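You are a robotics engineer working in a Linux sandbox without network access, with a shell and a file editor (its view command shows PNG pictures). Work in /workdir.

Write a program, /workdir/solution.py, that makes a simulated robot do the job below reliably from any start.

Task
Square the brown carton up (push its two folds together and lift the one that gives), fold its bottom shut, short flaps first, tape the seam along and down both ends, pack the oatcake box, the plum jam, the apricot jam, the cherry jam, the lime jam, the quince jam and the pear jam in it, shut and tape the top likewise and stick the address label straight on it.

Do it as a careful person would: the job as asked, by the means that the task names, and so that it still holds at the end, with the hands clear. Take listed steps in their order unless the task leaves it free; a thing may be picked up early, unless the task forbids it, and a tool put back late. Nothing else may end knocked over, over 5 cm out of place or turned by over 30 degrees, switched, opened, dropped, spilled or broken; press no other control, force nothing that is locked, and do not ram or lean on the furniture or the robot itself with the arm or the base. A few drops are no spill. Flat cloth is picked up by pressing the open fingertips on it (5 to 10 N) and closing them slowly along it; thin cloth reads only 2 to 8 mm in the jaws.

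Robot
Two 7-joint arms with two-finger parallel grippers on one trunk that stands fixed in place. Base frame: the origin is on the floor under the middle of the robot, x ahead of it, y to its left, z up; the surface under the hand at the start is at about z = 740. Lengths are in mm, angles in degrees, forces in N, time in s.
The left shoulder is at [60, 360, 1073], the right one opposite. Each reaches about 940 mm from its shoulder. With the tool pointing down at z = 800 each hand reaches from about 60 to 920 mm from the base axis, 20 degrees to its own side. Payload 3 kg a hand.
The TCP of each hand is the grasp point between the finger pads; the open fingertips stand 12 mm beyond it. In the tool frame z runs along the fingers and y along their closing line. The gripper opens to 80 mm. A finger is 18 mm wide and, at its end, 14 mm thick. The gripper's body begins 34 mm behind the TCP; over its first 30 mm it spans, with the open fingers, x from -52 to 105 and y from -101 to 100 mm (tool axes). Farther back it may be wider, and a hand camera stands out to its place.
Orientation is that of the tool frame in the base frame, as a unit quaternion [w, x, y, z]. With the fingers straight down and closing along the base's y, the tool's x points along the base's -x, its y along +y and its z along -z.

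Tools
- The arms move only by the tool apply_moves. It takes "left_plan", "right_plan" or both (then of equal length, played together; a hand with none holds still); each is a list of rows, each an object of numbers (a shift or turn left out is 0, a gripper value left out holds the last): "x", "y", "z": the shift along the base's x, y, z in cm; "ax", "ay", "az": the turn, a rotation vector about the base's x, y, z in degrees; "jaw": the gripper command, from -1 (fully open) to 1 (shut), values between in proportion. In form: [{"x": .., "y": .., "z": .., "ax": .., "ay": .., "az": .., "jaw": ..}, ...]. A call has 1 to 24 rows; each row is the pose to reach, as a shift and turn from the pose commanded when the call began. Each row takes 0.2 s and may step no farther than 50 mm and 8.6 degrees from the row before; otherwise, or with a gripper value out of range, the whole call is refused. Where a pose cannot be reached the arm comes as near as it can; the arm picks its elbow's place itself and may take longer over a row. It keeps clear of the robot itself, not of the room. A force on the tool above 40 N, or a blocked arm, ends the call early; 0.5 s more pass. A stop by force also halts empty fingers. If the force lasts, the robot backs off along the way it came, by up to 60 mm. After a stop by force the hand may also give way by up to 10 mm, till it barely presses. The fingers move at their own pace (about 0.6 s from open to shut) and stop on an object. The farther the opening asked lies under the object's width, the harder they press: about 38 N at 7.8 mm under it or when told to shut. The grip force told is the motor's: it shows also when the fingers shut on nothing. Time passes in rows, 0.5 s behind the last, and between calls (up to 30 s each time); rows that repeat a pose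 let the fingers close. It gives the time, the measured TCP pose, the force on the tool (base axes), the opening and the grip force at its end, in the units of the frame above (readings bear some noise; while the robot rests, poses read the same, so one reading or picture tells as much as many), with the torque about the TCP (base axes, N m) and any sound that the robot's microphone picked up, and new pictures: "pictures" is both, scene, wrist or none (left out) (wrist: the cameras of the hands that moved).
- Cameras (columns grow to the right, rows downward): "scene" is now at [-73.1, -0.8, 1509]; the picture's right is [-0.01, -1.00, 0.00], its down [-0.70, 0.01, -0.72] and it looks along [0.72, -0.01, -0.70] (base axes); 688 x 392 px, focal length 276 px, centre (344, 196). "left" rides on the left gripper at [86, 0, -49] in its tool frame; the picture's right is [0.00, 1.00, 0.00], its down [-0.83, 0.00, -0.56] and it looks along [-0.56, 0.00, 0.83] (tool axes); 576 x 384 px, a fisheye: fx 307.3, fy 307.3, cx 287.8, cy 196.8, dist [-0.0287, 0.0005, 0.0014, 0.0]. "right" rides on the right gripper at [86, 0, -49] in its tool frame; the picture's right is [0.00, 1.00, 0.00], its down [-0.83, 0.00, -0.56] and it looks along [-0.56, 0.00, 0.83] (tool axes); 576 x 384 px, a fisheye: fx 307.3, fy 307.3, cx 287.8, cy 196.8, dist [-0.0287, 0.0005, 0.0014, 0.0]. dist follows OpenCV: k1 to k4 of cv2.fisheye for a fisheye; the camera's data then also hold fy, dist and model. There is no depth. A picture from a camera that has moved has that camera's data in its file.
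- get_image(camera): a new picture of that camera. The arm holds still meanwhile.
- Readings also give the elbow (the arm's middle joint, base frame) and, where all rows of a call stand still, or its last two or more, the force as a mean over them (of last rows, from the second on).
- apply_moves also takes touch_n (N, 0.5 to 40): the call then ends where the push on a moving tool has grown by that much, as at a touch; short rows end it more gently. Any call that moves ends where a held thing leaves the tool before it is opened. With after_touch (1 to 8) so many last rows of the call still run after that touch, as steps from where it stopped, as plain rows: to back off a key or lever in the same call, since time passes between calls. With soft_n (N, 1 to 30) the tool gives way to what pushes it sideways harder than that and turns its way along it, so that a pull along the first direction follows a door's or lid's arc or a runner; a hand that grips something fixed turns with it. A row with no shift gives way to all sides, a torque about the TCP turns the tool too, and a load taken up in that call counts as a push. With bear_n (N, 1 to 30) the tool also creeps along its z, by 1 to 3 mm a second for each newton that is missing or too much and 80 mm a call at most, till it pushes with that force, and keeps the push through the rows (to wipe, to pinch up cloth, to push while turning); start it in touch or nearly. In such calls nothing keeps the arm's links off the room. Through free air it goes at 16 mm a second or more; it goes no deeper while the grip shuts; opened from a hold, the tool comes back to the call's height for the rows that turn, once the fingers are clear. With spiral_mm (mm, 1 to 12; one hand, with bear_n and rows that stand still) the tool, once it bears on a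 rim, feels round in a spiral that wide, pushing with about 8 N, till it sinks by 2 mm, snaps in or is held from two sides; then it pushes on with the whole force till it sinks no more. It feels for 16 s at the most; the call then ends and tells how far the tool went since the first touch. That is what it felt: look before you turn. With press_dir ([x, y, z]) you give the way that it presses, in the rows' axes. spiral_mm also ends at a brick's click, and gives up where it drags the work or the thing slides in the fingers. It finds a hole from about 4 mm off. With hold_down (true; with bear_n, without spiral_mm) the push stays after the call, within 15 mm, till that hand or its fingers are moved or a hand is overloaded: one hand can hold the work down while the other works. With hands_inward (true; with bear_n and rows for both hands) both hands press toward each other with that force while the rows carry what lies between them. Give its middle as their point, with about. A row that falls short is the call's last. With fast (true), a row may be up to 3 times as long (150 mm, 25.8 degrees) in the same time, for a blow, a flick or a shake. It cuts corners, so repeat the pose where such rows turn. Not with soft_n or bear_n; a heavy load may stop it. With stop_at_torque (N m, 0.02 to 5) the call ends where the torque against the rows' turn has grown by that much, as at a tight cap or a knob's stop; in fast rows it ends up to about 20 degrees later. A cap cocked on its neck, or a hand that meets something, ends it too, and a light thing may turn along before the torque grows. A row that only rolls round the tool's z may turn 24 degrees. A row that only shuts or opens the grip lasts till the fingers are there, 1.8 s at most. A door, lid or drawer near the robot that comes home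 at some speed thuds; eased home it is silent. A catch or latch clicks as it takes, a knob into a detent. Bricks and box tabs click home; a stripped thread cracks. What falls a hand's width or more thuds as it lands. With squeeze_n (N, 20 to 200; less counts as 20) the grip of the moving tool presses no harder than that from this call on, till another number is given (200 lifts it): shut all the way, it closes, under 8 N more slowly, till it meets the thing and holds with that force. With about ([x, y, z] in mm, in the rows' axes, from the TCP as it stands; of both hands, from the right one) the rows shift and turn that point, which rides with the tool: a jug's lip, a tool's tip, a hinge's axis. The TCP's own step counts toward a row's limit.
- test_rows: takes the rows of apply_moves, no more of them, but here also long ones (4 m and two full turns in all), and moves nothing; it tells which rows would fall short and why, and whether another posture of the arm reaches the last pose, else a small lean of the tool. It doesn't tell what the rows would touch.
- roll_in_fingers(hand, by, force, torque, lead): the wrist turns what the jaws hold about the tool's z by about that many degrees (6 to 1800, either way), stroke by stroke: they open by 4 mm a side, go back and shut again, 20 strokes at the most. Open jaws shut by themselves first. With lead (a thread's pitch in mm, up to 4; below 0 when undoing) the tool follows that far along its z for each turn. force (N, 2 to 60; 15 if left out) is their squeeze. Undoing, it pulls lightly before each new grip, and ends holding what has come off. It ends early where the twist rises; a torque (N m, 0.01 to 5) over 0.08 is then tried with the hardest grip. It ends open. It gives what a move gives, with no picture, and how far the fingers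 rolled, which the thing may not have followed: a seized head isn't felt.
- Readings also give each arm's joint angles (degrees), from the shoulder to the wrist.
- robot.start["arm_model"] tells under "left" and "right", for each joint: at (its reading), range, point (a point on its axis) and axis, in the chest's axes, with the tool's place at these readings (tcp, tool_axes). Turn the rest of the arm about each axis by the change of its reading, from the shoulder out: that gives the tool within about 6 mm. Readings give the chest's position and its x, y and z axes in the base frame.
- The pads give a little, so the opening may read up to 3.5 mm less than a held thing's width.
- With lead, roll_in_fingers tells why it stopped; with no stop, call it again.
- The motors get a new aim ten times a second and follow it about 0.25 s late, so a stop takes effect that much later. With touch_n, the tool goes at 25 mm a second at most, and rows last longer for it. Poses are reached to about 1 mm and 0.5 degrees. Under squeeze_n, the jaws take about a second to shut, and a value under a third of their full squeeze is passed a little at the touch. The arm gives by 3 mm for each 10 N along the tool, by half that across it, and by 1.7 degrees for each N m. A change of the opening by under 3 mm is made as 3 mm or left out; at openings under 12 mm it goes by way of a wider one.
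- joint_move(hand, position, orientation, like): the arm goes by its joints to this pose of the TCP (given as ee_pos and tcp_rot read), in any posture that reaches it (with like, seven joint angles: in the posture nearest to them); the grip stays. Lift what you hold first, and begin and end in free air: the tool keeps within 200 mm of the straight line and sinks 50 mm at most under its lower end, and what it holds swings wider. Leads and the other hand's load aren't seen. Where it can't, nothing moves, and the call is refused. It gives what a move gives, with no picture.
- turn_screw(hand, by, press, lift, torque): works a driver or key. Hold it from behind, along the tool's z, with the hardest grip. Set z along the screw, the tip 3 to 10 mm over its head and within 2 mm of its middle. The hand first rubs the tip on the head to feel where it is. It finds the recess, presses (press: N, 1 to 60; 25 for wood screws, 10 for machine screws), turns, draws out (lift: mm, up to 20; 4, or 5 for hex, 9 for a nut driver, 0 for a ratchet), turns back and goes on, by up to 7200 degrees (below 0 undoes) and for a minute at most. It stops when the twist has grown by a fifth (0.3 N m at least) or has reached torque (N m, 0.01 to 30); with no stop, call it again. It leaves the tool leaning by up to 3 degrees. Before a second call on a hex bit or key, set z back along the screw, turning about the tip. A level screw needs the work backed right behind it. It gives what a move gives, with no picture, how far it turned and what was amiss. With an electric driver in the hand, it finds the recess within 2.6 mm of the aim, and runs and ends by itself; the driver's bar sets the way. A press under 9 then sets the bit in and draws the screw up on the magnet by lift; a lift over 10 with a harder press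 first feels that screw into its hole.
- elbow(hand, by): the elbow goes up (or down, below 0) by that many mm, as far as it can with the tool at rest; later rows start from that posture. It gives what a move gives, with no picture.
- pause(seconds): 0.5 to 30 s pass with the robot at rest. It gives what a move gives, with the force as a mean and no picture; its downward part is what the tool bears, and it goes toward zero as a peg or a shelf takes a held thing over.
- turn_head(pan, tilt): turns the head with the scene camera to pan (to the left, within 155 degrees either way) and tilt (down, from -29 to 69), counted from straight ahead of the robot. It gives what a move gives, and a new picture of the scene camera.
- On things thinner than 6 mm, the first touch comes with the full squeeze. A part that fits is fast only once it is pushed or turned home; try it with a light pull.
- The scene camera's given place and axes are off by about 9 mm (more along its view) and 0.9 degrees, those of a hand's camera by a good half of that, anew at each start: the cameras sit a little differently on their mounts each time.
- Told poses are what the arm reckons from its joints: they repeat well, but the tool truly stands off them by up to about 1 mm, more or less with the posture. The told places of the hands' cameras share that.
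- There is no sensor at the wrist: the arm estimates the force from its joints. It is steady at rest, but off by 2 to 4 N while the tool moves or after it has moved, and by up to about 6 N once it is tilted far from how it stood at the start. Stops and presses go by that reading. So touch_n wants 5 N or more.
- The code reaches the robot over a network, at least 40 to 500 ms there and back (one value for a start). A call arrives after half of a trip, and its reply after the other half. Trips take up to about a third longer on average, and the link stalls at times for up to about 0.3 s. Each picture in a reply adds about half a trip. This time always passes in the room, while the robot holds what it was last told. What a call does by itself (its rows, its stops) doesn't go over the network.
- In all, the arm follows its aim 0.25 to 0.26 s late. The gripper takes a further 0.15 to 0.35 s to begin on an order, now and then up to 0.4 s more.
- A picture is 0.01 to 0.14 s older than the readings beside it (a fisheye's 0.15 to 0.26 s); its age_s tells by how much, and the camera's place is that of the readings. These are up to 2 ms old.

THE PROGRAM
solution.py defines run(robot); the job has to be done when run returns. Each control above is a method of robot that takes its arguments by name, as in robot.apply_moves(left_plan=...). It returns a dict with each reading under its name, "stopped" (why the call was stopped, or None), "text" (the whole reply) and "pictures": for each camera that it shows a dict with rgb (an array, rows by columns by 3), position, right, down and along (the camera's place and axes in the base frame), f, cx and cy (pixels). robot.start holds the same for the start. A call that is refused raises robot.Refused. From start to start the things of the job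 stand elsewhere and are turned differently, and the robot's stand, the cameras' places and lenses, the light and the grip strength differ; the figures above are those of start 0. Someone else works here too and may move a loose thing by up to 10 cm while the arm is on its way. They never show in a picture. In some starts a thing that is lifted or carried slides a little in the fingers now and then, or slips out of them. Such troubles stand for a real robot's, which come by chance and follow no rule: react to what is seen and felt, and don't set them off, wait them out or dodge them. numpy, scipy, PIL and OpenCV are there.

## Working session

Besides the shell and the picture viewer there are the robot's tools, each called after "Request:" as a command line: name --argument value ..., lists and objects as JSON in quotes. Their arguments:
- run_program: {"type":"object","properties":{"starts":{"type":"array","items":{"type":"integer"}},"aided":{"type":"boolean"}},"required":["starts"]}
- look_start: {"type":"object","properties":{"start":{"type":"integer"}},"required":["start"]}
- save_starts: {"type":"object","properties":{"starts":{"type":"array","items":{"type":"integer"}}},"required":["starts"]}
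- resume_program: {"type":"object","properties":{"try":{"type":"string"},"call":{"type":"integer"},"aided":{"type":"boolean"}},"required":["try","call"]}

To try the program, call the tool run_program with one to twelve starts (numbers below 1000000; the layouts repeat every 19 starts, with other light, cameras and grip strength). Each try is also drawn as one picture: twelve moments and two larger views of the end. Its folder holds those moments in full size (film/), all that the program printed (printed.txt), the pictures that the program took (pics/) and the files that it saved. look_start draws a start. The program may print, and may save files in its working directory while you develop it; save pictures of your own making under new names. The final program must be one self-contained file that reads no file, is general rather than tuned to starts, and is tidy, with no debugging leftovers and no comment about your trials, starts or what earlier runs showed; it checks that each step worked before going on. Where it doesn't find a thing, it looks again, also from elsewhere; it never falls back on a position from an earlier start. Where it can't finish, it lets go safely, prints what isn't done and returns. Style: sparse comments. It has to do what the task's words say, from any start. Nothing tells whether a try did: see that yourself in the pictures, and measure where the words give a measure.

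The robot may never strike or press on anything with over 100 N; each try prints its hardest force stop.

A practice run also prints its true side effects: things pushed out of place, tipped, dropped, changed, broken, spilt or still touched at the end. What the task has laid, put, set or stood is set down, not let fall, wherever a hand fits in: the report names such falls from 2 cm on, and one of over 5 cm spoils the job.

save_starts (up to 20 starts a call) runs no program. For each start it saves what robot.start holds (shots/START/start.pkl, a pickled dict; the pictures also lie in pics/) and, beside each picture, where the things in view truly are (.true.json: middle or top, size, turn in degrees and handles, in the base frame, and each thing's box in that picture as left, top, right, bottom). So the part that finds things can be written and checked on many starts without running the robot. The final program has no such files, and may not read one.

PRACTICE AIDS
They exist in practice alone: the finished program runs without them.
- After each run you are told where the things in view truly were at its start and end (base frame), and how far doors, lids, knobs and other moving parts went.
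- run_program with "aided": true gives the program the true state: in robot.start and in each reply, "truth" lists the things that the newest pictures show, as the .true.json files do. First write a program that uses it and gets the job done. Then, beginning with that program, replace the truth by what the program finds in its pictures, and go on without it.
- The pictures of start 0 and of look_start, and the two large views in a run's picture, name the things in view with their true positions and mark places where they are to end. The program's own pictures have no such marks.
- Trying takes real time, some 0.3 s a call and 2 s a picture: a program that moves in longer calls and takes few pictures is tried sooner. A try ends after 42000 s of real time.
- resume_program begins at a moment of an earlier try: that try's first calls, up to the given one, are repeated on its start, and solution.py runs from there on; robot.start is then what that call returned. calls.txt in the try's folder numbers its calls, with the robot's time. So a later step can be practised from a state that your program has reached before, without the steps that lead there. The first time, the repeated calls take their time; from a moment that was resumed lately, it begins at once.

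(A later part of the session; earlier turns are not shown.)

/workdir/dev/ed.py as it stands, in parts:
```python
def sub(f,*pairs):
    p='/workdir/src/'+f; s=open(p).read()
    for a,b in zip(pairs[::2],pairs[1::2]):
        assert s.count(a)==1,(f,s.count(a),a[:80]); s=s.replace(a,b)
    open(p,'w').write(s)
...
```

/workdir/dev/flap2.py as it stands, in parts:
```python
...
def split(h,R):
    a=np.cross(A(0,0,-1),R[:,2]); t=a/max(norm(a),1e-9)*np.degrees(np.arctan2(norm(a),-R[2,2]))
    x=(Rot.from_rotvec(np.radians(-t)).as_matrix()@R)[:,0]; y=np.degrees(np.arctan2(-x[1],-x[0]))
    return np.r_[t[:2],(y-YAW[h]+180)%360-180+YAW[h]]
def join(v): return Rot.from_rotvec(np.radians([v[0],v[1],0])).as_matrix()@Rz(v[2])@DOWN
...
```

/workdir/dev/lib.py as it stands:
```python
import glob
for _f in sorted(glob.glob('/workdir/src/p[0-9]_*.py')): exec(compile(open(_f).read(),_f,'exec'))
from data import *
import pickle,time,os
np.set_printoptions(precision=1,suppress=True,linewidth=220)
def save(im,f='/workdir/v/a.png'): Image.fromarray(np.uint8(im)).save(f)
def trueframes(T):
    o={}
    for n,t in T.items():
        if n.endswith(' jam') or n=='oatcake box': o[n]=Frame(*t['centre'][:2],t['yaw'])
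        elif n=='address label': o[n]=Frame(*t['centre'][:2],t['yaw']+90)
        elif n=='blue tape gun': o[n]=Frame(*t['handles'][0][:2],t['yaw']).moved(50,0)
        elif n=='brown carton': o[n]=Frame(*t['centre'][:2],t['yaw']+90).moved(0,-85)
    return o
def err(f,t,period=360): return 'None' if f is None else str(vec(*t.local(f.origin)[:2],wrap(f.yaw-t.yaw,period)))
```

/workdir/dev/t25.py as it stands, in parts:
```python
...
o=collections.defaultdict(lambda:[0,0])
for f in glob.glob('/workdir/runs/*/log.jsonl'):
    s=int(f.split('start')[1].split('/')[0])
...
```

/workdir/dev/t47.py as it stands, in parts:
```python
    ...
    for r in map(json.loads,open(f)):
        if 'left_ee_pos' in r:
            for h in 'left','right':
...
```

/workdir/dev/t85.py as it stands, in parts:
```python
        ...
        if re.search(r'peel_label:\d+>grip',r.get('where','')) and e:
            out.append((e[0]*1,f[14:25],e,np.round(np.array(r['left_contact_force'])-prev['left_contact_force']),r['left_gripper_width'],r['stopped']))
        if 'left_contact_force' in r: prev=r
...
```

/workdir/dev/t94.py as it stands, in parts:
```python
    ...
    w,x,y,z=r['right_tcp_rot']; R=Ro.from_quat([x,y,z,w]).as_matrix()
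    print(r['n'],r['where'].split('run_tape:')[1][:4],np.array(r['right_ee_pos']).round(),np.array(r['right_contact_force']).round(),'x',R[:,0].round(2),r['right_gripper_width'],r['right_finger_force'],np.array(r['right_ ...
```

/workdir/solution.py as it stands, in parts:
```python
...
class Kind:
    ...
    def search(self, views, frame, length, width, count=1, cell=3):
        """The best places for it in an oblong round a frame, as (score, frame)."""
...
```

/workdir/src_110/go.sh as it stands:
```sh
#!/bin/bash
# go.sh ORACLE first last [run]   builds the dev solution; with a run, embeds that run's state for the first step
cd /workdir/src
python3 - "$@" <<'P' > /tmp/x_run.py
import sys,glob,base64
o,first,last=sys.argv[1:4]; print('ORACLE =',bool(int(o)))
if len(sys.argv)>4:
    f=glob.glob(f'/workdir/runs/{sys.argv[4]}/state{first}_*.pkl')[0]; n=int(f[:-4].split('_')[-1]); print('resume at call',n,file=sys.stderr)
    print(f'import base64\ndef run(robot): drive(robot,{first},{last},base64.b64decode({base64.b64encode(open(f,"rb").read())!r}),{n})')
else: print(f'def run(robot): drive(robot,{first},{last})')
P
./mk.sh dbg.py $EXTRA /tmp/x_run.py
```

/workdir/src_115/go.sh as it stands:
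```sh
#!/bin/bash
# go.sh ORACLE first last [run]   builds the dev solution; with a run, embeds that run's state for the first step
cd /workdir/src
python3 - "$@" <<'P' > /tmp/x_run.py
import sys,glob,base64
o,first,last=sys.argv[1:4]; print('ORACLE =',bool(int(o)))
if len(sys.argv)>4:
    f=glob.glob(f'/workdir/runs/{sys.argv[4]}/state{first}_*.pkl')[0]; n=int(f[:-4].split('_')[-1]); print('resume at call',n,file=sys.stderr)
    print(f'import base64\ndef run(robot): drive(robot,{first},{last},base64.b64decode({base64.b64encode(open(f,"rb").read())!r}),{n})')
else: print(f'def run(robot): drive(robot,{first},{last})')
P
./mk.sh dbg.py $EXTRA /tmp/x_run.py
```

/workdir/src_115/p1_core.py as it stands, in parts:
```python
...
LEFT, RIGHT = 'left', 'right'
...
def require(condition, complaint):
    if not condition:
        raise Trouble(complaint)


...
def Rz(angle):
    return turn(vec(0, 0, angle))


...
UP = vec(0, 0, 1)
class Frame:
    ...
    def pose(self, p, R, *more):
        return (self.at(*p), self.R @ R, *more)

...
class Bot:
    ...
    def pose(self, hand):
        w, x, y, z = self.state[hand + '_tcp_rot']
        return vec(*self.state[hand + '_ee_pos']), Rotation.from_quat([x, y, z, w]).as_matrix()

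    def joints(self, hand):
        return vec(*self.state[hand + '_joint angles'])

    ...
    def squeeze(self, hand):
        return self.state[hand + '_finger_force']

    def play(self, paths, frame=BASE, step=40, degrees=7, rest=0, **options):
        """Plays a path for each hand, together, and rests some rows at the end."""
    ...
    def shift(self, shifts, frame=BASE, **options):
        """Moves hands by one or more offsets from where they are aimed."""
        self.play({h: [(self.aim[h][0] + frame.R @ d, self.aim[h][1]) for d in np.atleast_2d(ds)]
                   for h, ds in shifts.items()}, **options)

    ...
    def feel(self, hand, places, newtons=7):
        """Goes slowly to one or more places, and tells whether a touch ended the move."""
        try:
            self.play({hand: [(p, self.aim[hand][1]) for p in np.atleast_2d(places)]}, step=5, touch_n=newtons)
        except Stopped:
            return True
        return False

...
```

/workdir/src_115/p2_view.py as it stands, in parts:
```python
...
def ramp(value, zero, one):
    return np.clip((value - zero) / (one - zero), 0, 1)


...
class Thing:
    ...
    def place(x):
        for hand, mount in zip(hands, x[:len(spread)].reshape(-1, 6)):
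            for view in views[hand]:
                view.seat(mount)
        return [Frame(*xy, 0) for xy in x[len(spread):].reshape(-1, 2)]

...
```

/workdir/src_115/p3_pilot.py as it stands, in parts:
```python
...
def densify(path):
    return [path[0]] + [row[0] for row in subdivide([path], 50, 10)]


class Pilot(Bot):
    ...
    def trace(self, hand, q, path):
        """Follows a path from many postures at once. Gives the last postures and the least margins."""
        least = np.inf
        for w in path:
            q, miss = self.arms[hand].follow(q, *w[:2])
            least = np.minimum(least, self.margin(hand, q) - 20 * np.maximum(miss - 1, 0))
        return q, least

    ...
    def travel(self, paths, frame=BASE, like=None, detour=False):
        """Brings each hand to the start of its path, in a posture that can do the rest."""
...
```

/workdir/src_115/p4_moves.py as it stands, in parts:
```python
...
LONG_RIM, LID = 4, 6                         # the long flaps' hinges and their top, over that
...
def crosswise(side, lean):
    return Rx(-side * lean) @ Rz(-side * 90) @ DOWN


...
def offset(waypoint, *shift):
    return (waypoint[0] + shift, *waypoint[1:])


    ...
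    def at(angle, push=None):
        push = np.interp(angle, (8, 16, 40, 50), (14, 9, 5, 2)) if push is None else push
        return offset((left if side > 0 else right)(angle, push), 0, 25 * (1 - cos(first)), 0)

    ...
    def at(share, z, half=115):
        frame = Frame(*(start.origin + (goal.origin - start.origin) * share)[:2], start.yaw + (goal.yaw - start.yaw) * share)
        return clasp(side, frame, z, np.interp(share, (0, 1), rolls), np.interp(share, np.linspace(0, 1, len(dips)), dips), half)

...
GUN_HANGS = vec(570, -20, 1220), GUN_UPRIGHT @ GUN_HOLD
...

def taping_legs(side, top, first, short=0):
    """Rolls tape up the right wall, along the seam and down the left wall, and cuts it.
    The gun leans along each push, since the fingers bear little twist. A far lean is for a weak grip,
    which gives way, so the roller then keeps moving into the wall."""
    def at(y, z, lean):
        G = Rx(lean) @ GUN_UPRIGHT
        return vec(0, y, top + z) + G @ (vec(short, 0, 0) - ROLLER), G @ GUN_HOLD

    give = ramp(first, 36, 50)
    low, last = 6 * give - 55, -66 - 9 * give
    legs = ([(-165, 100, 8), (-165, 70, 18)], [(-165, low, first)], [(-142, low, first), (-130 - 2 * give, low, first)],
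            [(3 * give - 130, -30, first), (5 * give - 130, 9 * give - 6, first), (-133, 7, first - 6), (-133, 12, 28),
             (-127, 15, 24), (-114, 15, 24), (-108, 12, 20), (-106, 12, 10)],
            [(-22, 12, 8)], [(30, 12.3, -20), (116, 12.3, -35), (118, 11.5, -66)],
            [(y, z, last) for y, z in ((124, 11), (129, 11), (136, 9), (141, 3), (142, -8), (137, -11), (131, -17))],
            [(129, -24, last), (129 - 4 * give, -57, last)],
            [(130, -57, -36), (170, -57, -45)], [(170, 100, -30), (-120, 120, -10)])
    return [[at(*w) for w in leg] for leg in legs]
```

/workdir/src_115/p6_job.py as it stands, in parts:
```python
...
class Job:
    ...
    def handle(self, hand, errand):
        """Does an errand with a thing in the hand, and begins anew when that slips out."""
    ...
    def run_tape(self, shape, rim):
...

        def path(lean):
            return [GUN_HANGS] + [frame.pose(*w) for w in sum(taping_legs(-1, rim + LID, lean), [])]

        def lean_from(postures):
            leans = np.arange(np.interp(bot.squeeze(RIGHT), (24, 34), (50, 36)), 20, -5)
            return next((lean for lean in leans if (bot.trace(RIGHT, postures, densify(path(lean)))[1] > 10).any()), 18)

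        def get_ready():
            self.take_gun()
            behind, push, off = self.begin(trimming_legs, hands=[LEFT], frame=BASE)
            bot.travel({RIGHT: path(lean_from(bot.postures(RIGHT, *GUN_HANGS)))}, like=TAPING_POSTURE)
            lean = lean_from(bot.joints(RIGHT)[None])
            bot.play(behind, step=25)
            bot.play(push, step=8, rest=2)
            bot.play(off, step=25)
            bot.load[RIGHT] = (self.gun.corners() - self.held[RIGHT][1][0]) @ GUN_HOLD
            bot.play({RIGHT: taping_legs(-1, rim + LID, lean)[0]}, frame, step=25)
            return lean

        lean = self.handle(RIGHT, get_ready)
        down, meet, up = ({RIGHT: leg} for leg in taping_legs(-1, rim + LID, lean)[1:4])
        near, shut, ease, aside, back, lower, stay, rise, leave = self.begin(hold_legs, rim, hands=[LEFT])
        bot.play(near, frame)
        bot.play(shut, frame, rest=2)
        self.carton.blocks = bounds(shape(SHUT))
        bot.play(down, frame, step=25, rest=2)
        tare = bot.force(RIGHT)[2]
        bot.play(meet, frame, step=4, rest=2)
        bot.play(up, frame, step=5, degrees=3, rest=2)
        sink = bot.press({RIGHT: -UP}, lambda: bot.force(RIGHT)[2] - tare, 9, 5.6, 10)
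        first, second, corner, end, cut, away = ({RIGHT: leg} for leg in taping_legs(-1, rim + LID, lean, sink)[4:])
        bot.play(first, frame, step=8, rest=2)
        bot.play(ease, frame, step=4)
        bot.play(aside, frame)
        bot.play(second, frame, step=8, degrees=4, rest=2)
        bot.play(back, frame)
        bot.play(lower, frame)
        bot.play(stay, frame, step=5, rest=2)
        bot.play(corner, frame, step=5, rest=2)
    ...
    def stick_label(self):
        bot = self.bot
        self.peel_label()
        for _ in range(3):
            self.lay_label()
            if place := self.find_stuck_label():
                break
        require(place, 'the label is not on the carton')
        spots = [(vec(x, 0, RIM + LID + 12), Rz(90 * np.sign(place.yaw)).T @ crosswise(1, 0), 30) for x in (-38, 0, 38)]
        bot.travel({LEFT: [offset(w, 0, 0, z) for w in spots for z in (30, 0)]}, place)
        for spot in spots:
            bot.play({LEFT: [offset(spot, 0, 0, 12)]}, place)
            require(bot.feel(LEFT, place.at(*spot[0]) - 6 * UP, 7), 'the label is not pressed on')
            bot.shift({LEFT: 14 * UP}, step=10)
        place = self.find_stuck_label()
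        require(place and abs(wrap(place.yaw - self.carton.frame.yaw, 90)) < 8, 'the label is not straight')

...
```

```bash
cd /workdir/dev; cat > e.py <<'E'
from ed import *
sub('p4_moves.py',
'''def taping_legs(side, top, first, short=0):''','''def taping_legs(top, first, last, short=0):''',
'''    give = ramp(first, 36, 50)
    low, last = 6 * give - 55, -66 - 9 * give
''','''    give = ramp(first, 36, 50)
    low = 6 * give - 55
''',
'''(129 - 4 * give, -57, last)''','''(129 - 4 * ramp(last, -66, -75), -57, last)''')
sub('p6_job.py',
'''        def path(lean):
            return [GUN_HANGS] + [frame.pose(*w) for w in sum(taping_legs(-1, rim + LID, lean), [])]

        def lean_from(postures):
            leans = np.arange(np.interp(bot.squeeze(RIGHT), (24, 34), (50, 36)), 20, -5)
            return next((lean for lean in leans if (bot.trace(RIGHT, postures, densify(path(lean)))[1] > 10).any()), 18)
''','''        def path(leans):
            return [GUN_HANGS] + [frame.pose(*w) for w in sum(taping_legs(rim + LID, *leans), [])]

        def leans_from(postures):
            weak = ramp(bot.squeeze(RIGHT), 34, 24)
            options = product(np.arange(36 + 14 * weak, 20, -5), np.arange(-66 - 9 * weak, -65, 3))
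            return next((leans for leans in options if (bot.trace(RIGHT, postures, densify(path(leans)))[1] > 10).any()), (18, -66))
''',
'''path(lean_from(bot.postures''','''path(leans_from(bot.postures''',
'''            lean = lean_from(bot.joints(RIGHT)[None])''','''            leans = leans_from(bot.joints(RIGHT)[None])''',
'''taping_legs(-1, rim + LID, lean)[0]}, frame, step=25)
            return lean

        lean = self.handle(RIGHT, get_ready)
        down, meet, up = ({RIGHT: leg} for leg in taping_legs(-1, rim + LID, lean)[1:4])''',
'''taping_legs(rim + LID, *leans)[0]}, frame, step=25)
            return leans

        leans = self.handle(RIGHT, get_ready)
        down, meet, up = ({RIGHT: leg} for leg in taping_legs(rim + LID, *leans)[1:4])''',
'''taping_legs(-1, rim + LID, lean, sink)[4:]''','''taping_legs(rim + LID, *leans, sink)[4:]''',
'''Rz(90 * np.sign(place.yaw)).T @ crosswise(1, 0), 30) for x in (-38, 0, 38)]
        bot.travel({LEFT: [offset(w, 0, 0, z) for w in spots for z in (30, 0)]}, place)
        for spot in spots:
            bot.play({LEFT: [offset(spot, 0, 0, 12)]}, place)
            require(bot.feel(LEFT, place.at(*spot[0]) - 6 * UP, 7), 'the label is not pressed on')
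            bot.shift({LEFT: 14 * UP}, step=10)''',
'''Rz(90 * np.sign(place.yaw)).T @ crosswise(-1, 0), 30) for x in (-38, 0, 38)]
        bot.travel({RIGHT: [offset(w, 0, 0, z) for w in spots for z in (30, 0)]}, place)
        for spot in spots:
            bot.play({RIGHT: [offset(spot, 0, 0, 12)]}, place)
            require(bot.feel(RIGHT, place.at(*spot[0]) - 6 * UP, 7), 'the label is not pressed on')
            bot.shift({RIGHT: 14 * UP}, step=10)''')
E
python3 e.py; cd ../src; ./go.sh 0 0 99; cd ../dev; cat t57.py; python3 t57.py 115; grep -n "taping_legs" *.py | head
```

```text
import json,glob,sys,re,numpy as np
for f in sorted(sum((glob.glob(f'/workdir/runs/{a}*/log.jsonl') for a in sys.argv[1:]),[])):
    src=open(f.replace('log.jsonl','solution.py')).read().split('\n'); o={}
    for r in map(json.loads,open(f)):
        m=re.search(r'shut:(\d+)>perform:\d+>play',r.get('where',''))
        if m and 'tuck' in src[int(m[1])-1]:
            o.setdefault(r['tag'][13:16],[]).append('%d/%d%s'%(np.linalg.norm(r['left_contact_force']),np.linalg.norm(r['right_contact_force']),'!' if r['stopped'] else ''))
    if o: print(f[14:25],*(k+' '+' '.join(v) for k,v in o.items()))
115_start10 bot 2/2 11/10 27/19 11/6! 8/4 3/2 1/3 top 1/1 10/7 28/19 24/17 5/3 3/1 1/2
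115_start10 bot 2/1 13/12 28/22 11/7! 6/5 2/1 3/1 top 3/1 13/11 34/23 29/21 5/2 3/2 2/2
115_start10 bot 2/3 9/8 21/19 11/9! 6/4 1/0 1/1 top 1/3 9/9 27/19 11/9! 5/4 2/3 1/3
115_start11 bot 2/3 11/11 22/20 19/16 1/4 1/3 2/2 top 2/2 9/11 27/22 22/19 3/5 1/3 1/2
115_start85 bot 4/4 12/5 27/17 25/16 4/3 5/4 3/4 top 4/3 12/6 30/16 24/15 5/2 5/4 4/3
115_start86 bot 2/5 9/15 25/30 21/26 2/5 3/3 2/5 top 2/5 8/16 28/27 8/13! 4/10 3/5 3/7
115_start88 bot 4/1 8/12 22/23 9/11! 2/6 4/2 3/1 top 2/4 8/14 28/24 22/21 3/6 2/3 2/2
115_start89 bot 1/3 8/13 23/24 20/25 2/5 0/3 0/3 top 1/3 8/14 31/26 21/25 5/7 1/4 1/3
115_start90 bot 4/2 11/12 30/24 28/20 6/5 4/3 4/2 top 6/1 13/13 30/25 12/9! 6/2 14/14 26/23 18/9! 7/6 4/2 3/2
115_start92 bot 6/3 12/11 23/25 25/21 7/3 9/4 7/4 top 7/2 11/10 26/23 22/19 9/4 6/2 6/4
115_start93 bot 4/2 12/12 25/24 22/21 3/5 2/2 3/2 top 4/3 14/11 34/23 24/21 4/4 4/2 4/2
115_start94 bot 1/1 11/9 26/21 26/18 4/2 1/1 0/2 top 2/1 11/8 27/19 13/7! 3/3 4/1 0/0
e.py:3:'''def taping_legs(side, top, first, short=0):''','''def taping_legs(top, first, last, short=0):''',
e.py:12:            return [GUN_HANGS] + [frame.pose(*w) for w in sum(taping_legs(-1, rim + LID, lean), [])]
e.py:18:            return [GUN_HANGS] + [frame.pose(*w) for w in sum(taping_legs(rim + LID, *leans), [])]
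e.py:27:'''taping_legs(-1, rim + LID, lean)[0]}, frame, step=25)
e.py:31:        down, meet, up = ({RIGHT: leg} for leg in taping_legs(-1, rim + LID, lean)[1:4])''',
e.py:32:'''taping_legs(rim + LID, *leans)[0]}, frame, step=25)
e.py:36:        down, meet, up = ({RIGHT: leg} for leg in taping_legs(rim + LID, *leans)[1:4])''',
e.py:37:'''taping_legs(-1, rim + LID, lean, sink)[4:]''','''taping_legs(rim + LID, *leans, sink)[4:]''',
t3.py:20:            ('tape',[RIGHT],lambda s:taping_legs(s,grasp(0,0),RIM+6)),('tapeH',[RIGHT],lambda s:taping_legs(s,grasp(0,0),HIGH_RIM+6)),('tape15',[RIGHT],lambda s:taping_legs(s,grasp(-10,15),RIM+6))):
t35.py:15:            for w in densify([fr.pose(*x) for x in sum(taping_legs(-1,rim+LID)[6:9],[])]):
```

```bash
cd /workdir/dev; cat > t95.py <<'E'
import json,glob,sys,re,numpy as np
np.set_printoptions(precision=0,suppress=True)
for f in sorted(sum((glob.glob(f'/workdir/runs/{a}*/log.jsonl') for a in sys.argv[1:]),[])):
    src=open(f.replace('log.jsonl','solution.py')).read().split('\n'); o={}
    print(f)
    for r in map(json.loads,open(f)):
        m=re.search(r'shut:(\d+)>perform:\d+>play',r.get('where',''))
        if m and 'tuck' in src[int(m[1])-1]:
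            print(r['n'],r['tag'][13:16],np.array(r['left_ee_pos']),np.array(r['left_contact_force']),r['left_gripper_width'],r['left_finger_force'],'|',np.array(r['right_contact_force']),r['right_gripper_width'],r['right_finger_force'],(r['stopped'] or '')[:80])
E
python3 t95.py 115_start90 115_start93 115_start103
```

```text
/workdir/runs/115_start103/log.jsonl
149 bot [572. 150. 981.] [-1.  1.  2.] 80.0 0.1 | [-1.  0.  1.] 80.0 0.0 
150 bot [562.  84. 943.] [ 0. -1. 14.] 79.7 0.1 | [-3.  4. 11.] 79.7 0.0 
151 bot [591.  79. 960.] [-8.  3. 27.] 49.9 0.0 | [ 7.  2. 22.] 49.0 0.0 
152 bot [599.  78. 951.] [-3.  2. 11.] 22.6 3.2 | [3. 2. 6.] 21.4 3.7 stopped in row 13 (left hand): the held thing left the tool; the commanded pose 
153 bot [591.  79. 961.] [3. 1. 6.] 50.5 0.0 | [-2. -0.  5.] 50.5 0.0 
154 bot [598. 125. 981.] [-1.  0.  3.] 51.1 0.1 | [-1.  1. -1.] 50.8 0.0 
155 bot [ 602.  150. 1079.] [-2. -0.  2.] 51.1 0.1 | [-0.  0. -1.] 50.8 0.1 
449 top [580. 156. 897.] [1. 0. 4.] 79.7 0.0 | [-1.  1. -0.] 80.0 0.1 
450 top [565.  91. 859.] [-2.  0. 14.] 79.4 0.2 | [-1.  3. 11.] 80.0 0.1 
451 top [593.  85. 875.] [-14.  11.  29.] 48.7 0.0 | [ 9. -1. 22.] 49.0 0.0 
452 top [601.  83. 861.] [-4.  5. 28.] 18.3 0.0 | [ 2. -0. 21.] 17.7 1.8 
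453 top [594.  85. 879.] [2. 0. 6.] 50.8 0.0 | [-1.  2.  2.] 51.1 0.1 
454 top [603. 130. 900.] [-0.  1.  3.] 50.8 0.0 | [-0.  2. -0.] 51.8 0.1 
455 top [609. 154. 998.] [0. 1. 2.] 50.8 0.1 | [-0.  2. -1.] 51.8 0.0 
/workdir/runs/115_start90/log.jsonl
139 bot [572. 148. 981.] [0. 4. 3.] 80.0 0.1 | [2. 1. 0.] 79.8 0.0 
140 bot [561.  83. 942.] [-1.  1. 11.] 79.5 0.0 | [ 2.  3. 12.] 79.2 0.0 
141 bot [590.  78. 959.] [-7.  5. 29.] 48.7 0.0 | [ 9.  2. 22.] 48.7 0.2 
142 bot [597.  78. 945.] [-2.  6. 28.] 18.3 0.1 | [ 4.  1. 21.] 18.0 3.1 
143 bot [589.  80. 963.] [1. 3. 5.] 51.3 0.0 | [-3.  2.  4.] 51.0 0.0 
144 bot [596. 124. 984.] [-1.  3.  4.] 51.6 0.1 | [2. 3. 1.] 51.3 0.0 
145 bot [ 600.  149. 1082.] [0. 2. 4.] 51.6 0.1 | [1. 2. 0.] 51.3 0.0 
398 top [583. 152. 897.] [1. 5. 4.] 80.0 0.1 | [1. 0. 2.] 79.5 0.1 
399 top [568.  87. 858.] [ 1.  1. 13.] 79.8 0.0 | [-1.  4. 13.] 79.5 0.0 
400 top [596.  81. 875.] [-12.   8.  27.] 48.1 0.1 | [ 8.  0. 24.] 49.0 0.0 
401 top [604.  80. 869.] [-4.  2. 12.] 25.8 2.3 | [1. 1. 9.] 25.2 3.0 stopped in row 9 (left hand): the force on the tool passed its limit at 48 N (th
412 top [611. 155. 897.] [0. 5. 3.] 79.5 0.1 | [1. 2. 1.] 79.8 0.0 
413 top [588.  96. 859.] [-2.  4. 14.] 78.6 0.0 | [-2.  1. 14.] 79.5 0.0 
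414 top [615.  85. 875.] [-8.  8. 24.] 47.6 0.1 | [ 3. -3. 24.] 49.3 0.1 
415 top [622.  83. 865.] [-6.  9. 15.] 15.1 20.2 | [ 2.  1. 10.] 18.6 2.7 stopped in row 18 (left hand): the held thing left the tool; the commanded pose 
416 top [617.  84. 876.] [4. 3. 6.] 51.6 0.0 | [ 3. -1.  5.] 49.9 0.0 
417 top [632. 126. 897.] [1. 3. 2.] 51.6 0.0 | [1. 2. 2.] 51.0 0.1 
418 top [640. 149. 994.] [2. 2. 2.] 51.6 0.1 | [2. 2. 1.] 51.0 0.0 
/workdir/runs/115_start93/log.jsonl
134 bot [576. 151. 981.] [-2. -2.  3.] 80.0 0.2 | [0. 1. 3.] 79.7 0.0 
135 bot [565.  86. 943.] [-4. -4. 11.] 79.7 0.1 | [ 2.  2. 12.] 79.4 0.0 
136 bot [594.  81. 959.] [-8. -0. 24.] 49.9 0.0 | [ 8.  1. 24.] 49.9 0.0 
137 bot [603.  81. 945.] [-3. -3. 22.] 17.7 0.7 | [ 2. -1. 21.] 17.7 1.7 
138 bot [593.  83. 963.] [ 1. -2.  3.] 51.5 0.2 | [-1.  0.  6.] 51.1 0.1 
139 bot [600. 127. 984.] [-1. -2.  2.] 51.5 0.1 | [0. 1. 2.] 51.5 0.1 
140 bot [ 605.  152. 1082.] [-1. -2.  3.] 51.5 0.1 | [-0.  1.  2.] 51.5 0.1 
378 top [587. 153. 897.] [-2. -2.  4.] 80.0 0.0 | [ 1. -0.  3.] 80.0 0.1 
379 top [571.  89. 858.] [-4. -3. 13.] 79.4 0.1 | [ 2.  2. 12.] 79.7 0.1 
380 top [599.  82. 875.] [-15.   5.  30.] 48.4 0.1 | [ 8. -2. 22.] 50.5 0.1 
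381 top [608.  81. 860.] [-4. -1. 25.] 18.6 4.1 | [ 3. -1. 21.] 18.0 0.1 
382 top [600.  83. 879.] [ 0. -2.  4.] 51.1 0.1 | [-1.  0.  4.] 50.5 0.0 
383 top [610. 127. 900.] [-2. -2.  4.] 51.1 0.1 | [0. 1. 2.] 50.8 0.0 
384 top [616. 152. 998.] [-2. -1.  3.] 51.1 0.0 | [-1. -1.  2.] 50.8 0.1 
```

```bash
cd /workdir/dev; cat > t96.py <<'E'
import json,glob,sys,re,collections
lo=int(sys.argv[1]); C=collections.defaultdict(list); n=0
for f in sorted(glob.glob('/workdir/runs/*/log.jsonl')):
    run=f.split('/')[3]
    if int(run.split('_')[0])<lo: continue
    n+=1
    src=open(f.replace('log.jsonl','solution.py')).read().split('\n')
    for r in map(json.loads,open(f)):
        s=r.get('stopped') or ''
        if 'force on the tool passed' in s or 'blocked' in s:
            w=r['where']; key='>'.join(x.split(':')[0] for x in w.split('>'))
            m=re.search(r'shut:(\d+)>perform',w)
            if m: key+=' '+src[int(m[1])-1].strip()[13:30]
            C[key[-70:]].append(run+':'+str(r['n'])+':'+(re.search(r'at (\d+) N',s) or [0,'?'])[1])
print(n,'runs')
for k,v in C.items(): print(k,v)
E
python3 t96.py 90
```

```text
81 runs
shut>perform>play tuck_legs, rim, s ['090_start63:392:54', '106_start69:377:51', '115_start90:401:48']
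square>open_out>play ['095_start53:104:40']
topple_box>handle>errand>shift>play ['096_start51:32:40']
dle>look_for>stand_up>put_on_table>put>travel>change_posture>reposture ['100_start57:158:?']
pack>topple_box>handle>errand>shift>play ['104_start53:291:40']
stick_label>peel_label>grip>play ['110_start74:460:41', '115_start93:475:40']
tape>run_tape>play ['110_start91:222:45', '112_start91:231:45']
```

```bash
cd /workdir/dev; time OMP_NUM_THREADS=1 python3 fake.py 2>&1 | cut -c1-230 | tail -30
```

```text
0: t=1109 calls=403 jm=8 moved=6 
1: t=1087 calls=395 jm=6 moved=6 near oatcake box 3 left square:492>open_out:502>make_room:389>stand_aside:381>pick:220>take:228
2: t=1141 calls=421 jm=9 moved=8 
3: t=1090 calls=396 jm=6 moved=6 
4: t=1117 calls=406 jm=9 moved=6 
5: t=15 calls=5 jm=1 moved=0 FAIL looking round survey:17>travel:47 no safe way for the arm
      left plan 33 from [ 367.2  512.1 1040. ] q [-42.3 -34.2  12.  155.   16.   62.6  60.6] entry [ 367.2  512.1 1040. ] room 303 n=44 best 56 [-32.6 -33.6   2.6 155.3  10.3  61.4  65.4] ((56, 'slack3'), 0, 0) of 2 miss 0
      right plan -1434 from [ 560. -300. 1080.] q [ 19.7  -8.  -12.4 126.3  -2.   61.6   8.3] entry [ 683.8  206.6 1040. ] room 42 n=0
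6: t=1079 calls=395 jm=6 moved=6 
7: t=1150 calls=420 jm=6 moved=8 
8: t=1214 calls=440 jm=18 moved=7 CHOOSE oatcake box room-11 stretch664 left plan 28 from [ 656.9  222.4 1033.8] q [ -5.3  13.6  15.8 107.5  12.   59.9 -96.1] entry [715. 450. 842.] room 26 n=61 best 95 [ -36.4   42.1   32.2  100.
    CHOOSE oatcake box room-11 stretch664 left plan 28 from [ 656.9  222.4 1033.8] q [ -5.3  13.6  15.8 107.5  12.   59.9 -96.1] entry [715. 450. 842.] room 26 n=113 best 142 [ -3.4  36.6  -4.9 101.3   4.3  42.3 -16.5] ((142, 'apr
9: t=1132 calls=409 jm=11 moved=6 
10: t=1124 calls=404 jm=8 moved=6 
11: t=1217 calls=449 jm=10 moved=9 
12: t=1122 calls=407 jm=10 moved=6 
13: t=1147 calls=421 jm=10 moved=7 
14: t=1082 calls=397 jm=8 moved=6 
15: t=1194 calls=437 jm=14 moved=8 links -6 wall right square:492>open_out:502>make_room:389>stand_aside:381>put_on_table:270>put:244>travel:142
16: t=1091 calls=394 jm=4 moved=6 
17: t=1085 calls=395 jm=6 moved=6 
18: t=1149 calls=420 jm=12 moved=7 
real	4m9.792s
user	8m6.731s
sys	0m0.754s
```

Request:
run_program --starts '[110,125,121,122,126,127,130,129,114,115,116,117]' --aided true

```text
start 110: the program ran to its end; ended at 1246 s after 550 calls; force stops 0; side effects: none; picture: runs/116_start110/film.png
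truly, at the start (base frame, mm): brown carton middle [695.0, 106.0, 742.0], turned -78.0 degrees; oatcake box middle [783.0, 423.0, 770.0], turned 158.0 degrees; brown carton inside top [652.0, 97.0, 828.0], turned -78.0 degrees; plum jam middle [661.0, 293.0, 772.0], turned 42.0 degrees; apricot jam middle [663.0, 401.0, 772.0], turned 167.0 degrees; cherry jam middle [781.0, 303.0, 772.0], turned -119.0 degrees; lime jam middle [650.0, -226.0, 772.0], turned 106.0 degrees; quince jam middle [674.0, -336.0, 772.0], turned 67.0 degrees; pear jam middle [736.0, -227.0, 772.0], turned -77.0 degrees; address label middle [941.0, 284.0, 815.0], turned -77.0 degrees; brown carton back bottom flap middle [638.0, -79.0, 752.0], turned to 0.0 degrees (shut 90.0, open 0.0); brown carton back wall middle [730.0, -60.0, 752.0], turned to 178.0 degrees (shut 90.0, open 0.0); brown carton back top flap middle [822.0, -41.0, 752.0], turned to 0.0 degrees (shut 90.0, open 0.0); brown carton left bottom flap middle [600.0, 122.0, 749.0], turned to 0.0 degrees (shut 90.0, open 0.0); brown carton front bottom flap middle [603.0, 87.0, 742.0], turned to 0.0 degrees (shut 90.0, open 0.0)
truly, at the end (base frame, mm): brown carton middle [762.0, -77.0, 792.0], turned -100.0 degrees; address label middle [722.0, -72.0, 845.0], turned 170.0 degrees; brown carton right top flap middle [663.0, -140.0, 839.0], turned to 89.9 degrees (shut 90.0, open 0.0); brown carton right wall middle [656.0, -183.0, 792.0], turned to 89.9 degrees (shut 90.0, open 0.0); brown carton back top flap middle [634.0, -55.0, 843.0], turned to 90.2 degrees (shut 90.0, open 0.0); brown carton front top flap middle [720.0, -70.0, 843.0], turned to 90.2 degrees (shut 90.0, open 0.0); brown carton back wall middle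 [591.0, -48.0, 792.0], turned to 90.1 degrees (shut 90.0, open 0.0); brown carton left top flap middle [690.0, 15.0, 839.0], turned to 89.9 degrees (shut 90.0, open 0.0); brown carton left wall middle [697.0, 57.0, 792.0], turned to 89.9 degrees (shut 90.0, open 0.0); blue tape gun middle [905.0, -331.0, 769.0], turned 9.0 degrees; label feeder middle [966.0, 290.0, 777.0], turned -77.0 degrees
truly, parts that move: brown carton back bottom flap turns from 90 (shut) to 0 (open) degrees: 0 at the start, 0 to 90.1 on the way, 90 at the end; brown carton back wall turns from 90 (shut) to 0 (open) degrees: 178 at the start, 45 to 178 on the way, 90.1 at the end; brown carton back top flap turns from 90 (shut) to 0 (open) degrees: 0 at the start, -39 to 90.3 on the way, 90.2 at the end; brown carton left bottom flap turns from 90 (shut) to 0 (open) degrees: 0 at the start, 0 to 101.4 on the way, 89.7 at the end; brown carton front bottom flap turns from 90 (shut) to 0 (open) degrees: 0 at the start, 0 to 90.2 on the way, 90 at the end; brown carton left wall turns from 90 (shut) to 0 (open) degrees: 2 at the start, 2 to 135 on the way, 89.9 at the end; brown carton left top flap turns from 90 (shut) to 0 (open) degrees: 0 at the start, -111.7 to 101.5 on the way, 89.9 at the end; brown carton front top flap turns from 90 (shut) to 0 (open) degrees: 0 at the start, -41.1 to 90.2 on the way, 90.2 at the end
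done 550 1307

start 125: the program ran to its end; ended at 820 s after 384 calls; force stops 0; side effects: none; picture: runs/116_start125/film.png
truly, at the start (base frame, mm): oatcake box middle [666.0, 417.0, 770.0], turned -14.0 degrees; brown carton inside top [665.0, 195.0, 828.0], turned -93.0 degrees; plum jam middle [776.0, 540.0, 772.0], turned 118.0 degrees; apricot jam middle [664.0, 530.0, 772.0], turned -15.0 degrees; cherry jam middle [787.0, 362.0, 772.0], turned 86.0 degrees; lime jam middle [650.0, -210.0, 772.0], turned -99.0 degrees; quince jam middle [644.0, -322.0, 772.0], turned -120.0 degrees; pear jam middle [732.0, -204.0, 772.0], turned -72.0 degrees; address label middle [931.0, 382.0, 815.0], turned -84.0 degrees; brown carton right bottom flap middle [609.0, -8.0, 745.0], turned to -0.0 degrees (shut 90.0, open 0.0); brown carton back bottom flap middle [607.0, 28.0, 752.0], turned to 0.0 degrees (shut 90.0, open 0.0); brown carton back wall middle [700.0, 23.0, 752.0], turned to 178.0 degrees (shut 90.0, open 0.0); brown carton left bottom flap middle [622.0, 232.0, 749.0], turned to 0.0 degrees (shut 90.0, open 0.0); brown carton front bottom flap middle [616.0, 197.0, 742.0], turned to 0.0 degrees (shut 90.0, open 0.0); brown carton left wall middle [711.0, 227.0, 749.0], turned to 2.0 degrees (shut 90.0, open 0.0); brown carton back top flap middle [794.0, 18.0, 752.0], turned to 0.0 degrees (shut 90.0, open 0.0)
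truly, at the end (base frame, mm): brown carton middle [579.0, -28.0, 876.0], turned -101.0 degrees; oatcake box middle [628.0, 422.0, 770.0], turned 90.0 degrees; brown carton inside top [664.0, -45.0, 921.0], turned -101.0 degrees; plum jam middle [776.0, 540.0, 772.0], turned 118.0 degrees; apricot jam middle [664.0, 530.0, 772.0], turned -15.0 degrees; cherry jam middle [772.0, 471.0, 772.0], turned 86.0 degrees; lime jam middle [625.0, -432.0, 772.0], turned -39.0 degrees; quince jam middle [639.0, -299.0, 772.0], turned 151.0 degrees; pear jam middle [697.0, -334.0, 772.0], turned -103.0 degrees; address label middle [931.0, 382.0, 815.0], turned -84.0 degrees; brown carton right bottom flap middle [649.0, -122.0, 923.0], turned to 89.9 degrees (shut 90.0, open 0.0); brown carton right wall middle [641.0, -165.0, 876.0], turned to 89.9 degrees (shut 90.0, open 0.0); brown carton left wall middle [688.0, 74.0, 876.0], turned to 89.9 degrees (shut 90.0, open 0.0); brown carton left bottom flap middle [680.0, 32.0, 923.0], turned to 89.9 degrees (shut 90.0, open 0.0); brown carton back bottom flap middle [707.0, -54.0, 927.0], turned to 90.2 degrees (shut 90.0, open 0.0); brown carton front bottom flap middle [621.0, -37.0, 927.0], turned to 90.2 degrees (shut 90.0, open 0.0)
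truly, parts that move: brown carton right bottom flap turns from 90 (shut) to 0 (open) degrees: -0 at the start, -0 to 100.8 on the way, 89.9 at the end; brown carton back bottom flap turns from 90 (shut) to 0 (open) degrees: 0 at the start, 0 to 90.3 on the way, 90.2 at the end; brown carton back wall turns from 90 (shut) to 0 (open) degrees: 178 at the start, 45 to 178 on the way, 90.1 at the end; brown carton left bottom flap turns from 90 (shut) to 0 (open) degrees: 0 at the start, 0 to 101.1 on the way, 89.9 at the end; brown carton front bottom flap turns from 90 (shut) to 0 (open) degrees: 0 at the start, 0 to 90.3 on the way, 90.2 at the end; brown carton left wall turns from 90 (shut) to 0 (open) degrees: 2 at the start, 2 to 135 on the way, 89.9 at the end; brown carton back top flap turns from 90 (shut) to 0 (open) degrees: 0 at the start, 0 to 0.9 on the way, 0.6 at the end; brown carton left top flap turns from 90 (shut) to 0 (open) degrees: 0 at the start, 0 to 0 on the way, -0 at the end
FAIL 5 taping the bottom 382 <lambda>:1925>tape:1764 Trouble('the tape does not hold the seam')

start 121: the program ran to its end; ended at 1157 s after 514 calls; force stops 0; side effects: none; picture: runs/116_start121/film.png
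truly, at the start (base frame, mm): oatcake box middle [751.0, 294.0, 770.0], turned 87.0 degrees; brown carton inside top [661.0, 62.0, 828.0], turned -92.0 degrees; plum jam middle [617.0, 341.0, 772.0], turned 11.0 degrees; apricot jam middle [612.0, 468.0, 772.0], turned 172.0 degrees; cherry jam middle [640.0, 241.0, 772.0], turned 33.0 degrees; lime jam middle [604.0, -287.0, 772.0], turned -53.0 degrees; quince jam middle [634.0, -403.0, 772.0], turned 3.0 degrees; pear jam middle [792.0, -258.0, 772.0], turned -75.0 degrees; address label middle [892.0, 294.0, 815.0], turned -61.0 degrees; brown carton back wall middle [701.0, -109.0, 752.0], turned to 178.0 degrees (shut 90.0, open 0.0); brown carton back bottom flap middle [607.0, -106.0, 752.0], turned to 0.0 degrees (shut 90.0, open 0.0); brown carton back top flap middle [794.0, -112.0, 752.0], turned to 0.0 degrees (shut 90.0, open 0.0); brown carton front bottom flap middle [612.0, 63.0, 742.0], turned to 0.0 degrees (shut 90.0, open 0.0); brown carton front top flap middle [800.0, 58.0, 742.0], turned to 0.0 degrees (shut 90.0, open 0.0); brown carton left wall middle [707.0, 96.0, 749.0], turned to 2.0 degrees (shut 90.0, open 0.0); brown carton left bottom flap middle [617.0, 98.0, 749.0], turned to 0.0 degrees (shut 90.0, open 0.0)
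truly, at the end (base frame, mm): brown carton middle [709.0, -44.0, 792.0], turned -100.0 degrees; address label middle [667.0, -35.0, 845.0], turned 170.0 degrees; brown carton right top flap middle [609.0, -106.0, 839.0], turned to 89.8 degrees (shut 90.0, open 0.0); brown carton right wall middle [602.0, -148.0, 792.0], turned to 89.9 degrees (shut 90.0, open 0.0); brown carton left top flap middle [637.0, 49.0, 839.0], turned to 89.8 degrees (shut 90.0, open 0.0); brown carton left wall middle [645.0, 92.0, 792.0], turned to 89.9 degrees (shut 90.0, open 0.0); brown carton front top flap middle [666.0, -36.0, 843.0], turned to 90.1 degrees (shut 90.0, open 0.0); brown carton back top flap middle [580.0, -21.0, 843.0], turned to 90.1 degrees (shut 90.0, open 0.0); brown carton back wall middle [538.0, -13.0, 792.0], turned to 90.1 degrees (shut 90.0, open 0.0); label feeder middle [915.0, 306.0, 777.0], turned -61.0 degrees; blue tape gun middle [882.0, -380.0, 769.0], turned -7.0 degrees
truly, parts that move: brown carton back wall turns from 90 (shut) to 0 (open) degrees: 178 at the start, 45 to 178 on the way, 90.1 at the end; brown carton back bottom flap turns from 90 (shut) to 0 (open) degrees: 0 at the start, 0 to 90.1 on the way, 90 at the end; brown carton back top flap turns from 90 (shut) to 0 (open) degrees: 0 at the start, -40.2 to 90.2 on the way, 90.1 at the end; brown carton front bottom flap turns from 90 (shut) to 0 (open) degrees: 0 at the start, 0 to 90.1 on the way, 90 at the end; brown carton front top flap turns from 90 (shut) to 0 (open) degrees: 0 at the start, -42.1 to 90.1 on the way, 90.1 at the end; brown carton left wall turns from 90 (shut) to 0 (open) degrees: 2 at the start, 2 to 135 on the way, 89.9 at the end; brown carton left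 bottom flap turns from 90 (shut) to 0 (open) degrees: 0 at the start, 0 to 101.2 on the way, 89.7 at the end; brown carton right bottom flap turns from 90 (shut) to 0 (open) degrees: -0 at the start, -0 to 100.7 on the way, 89.7 at the end
done 514 1229

start 122: the program ran to its end; ended at 589 s after 238 calls; force stops 0; side effects: parcel right is still touched; parcel left is still touched; picture: runs/116_start122/film.png
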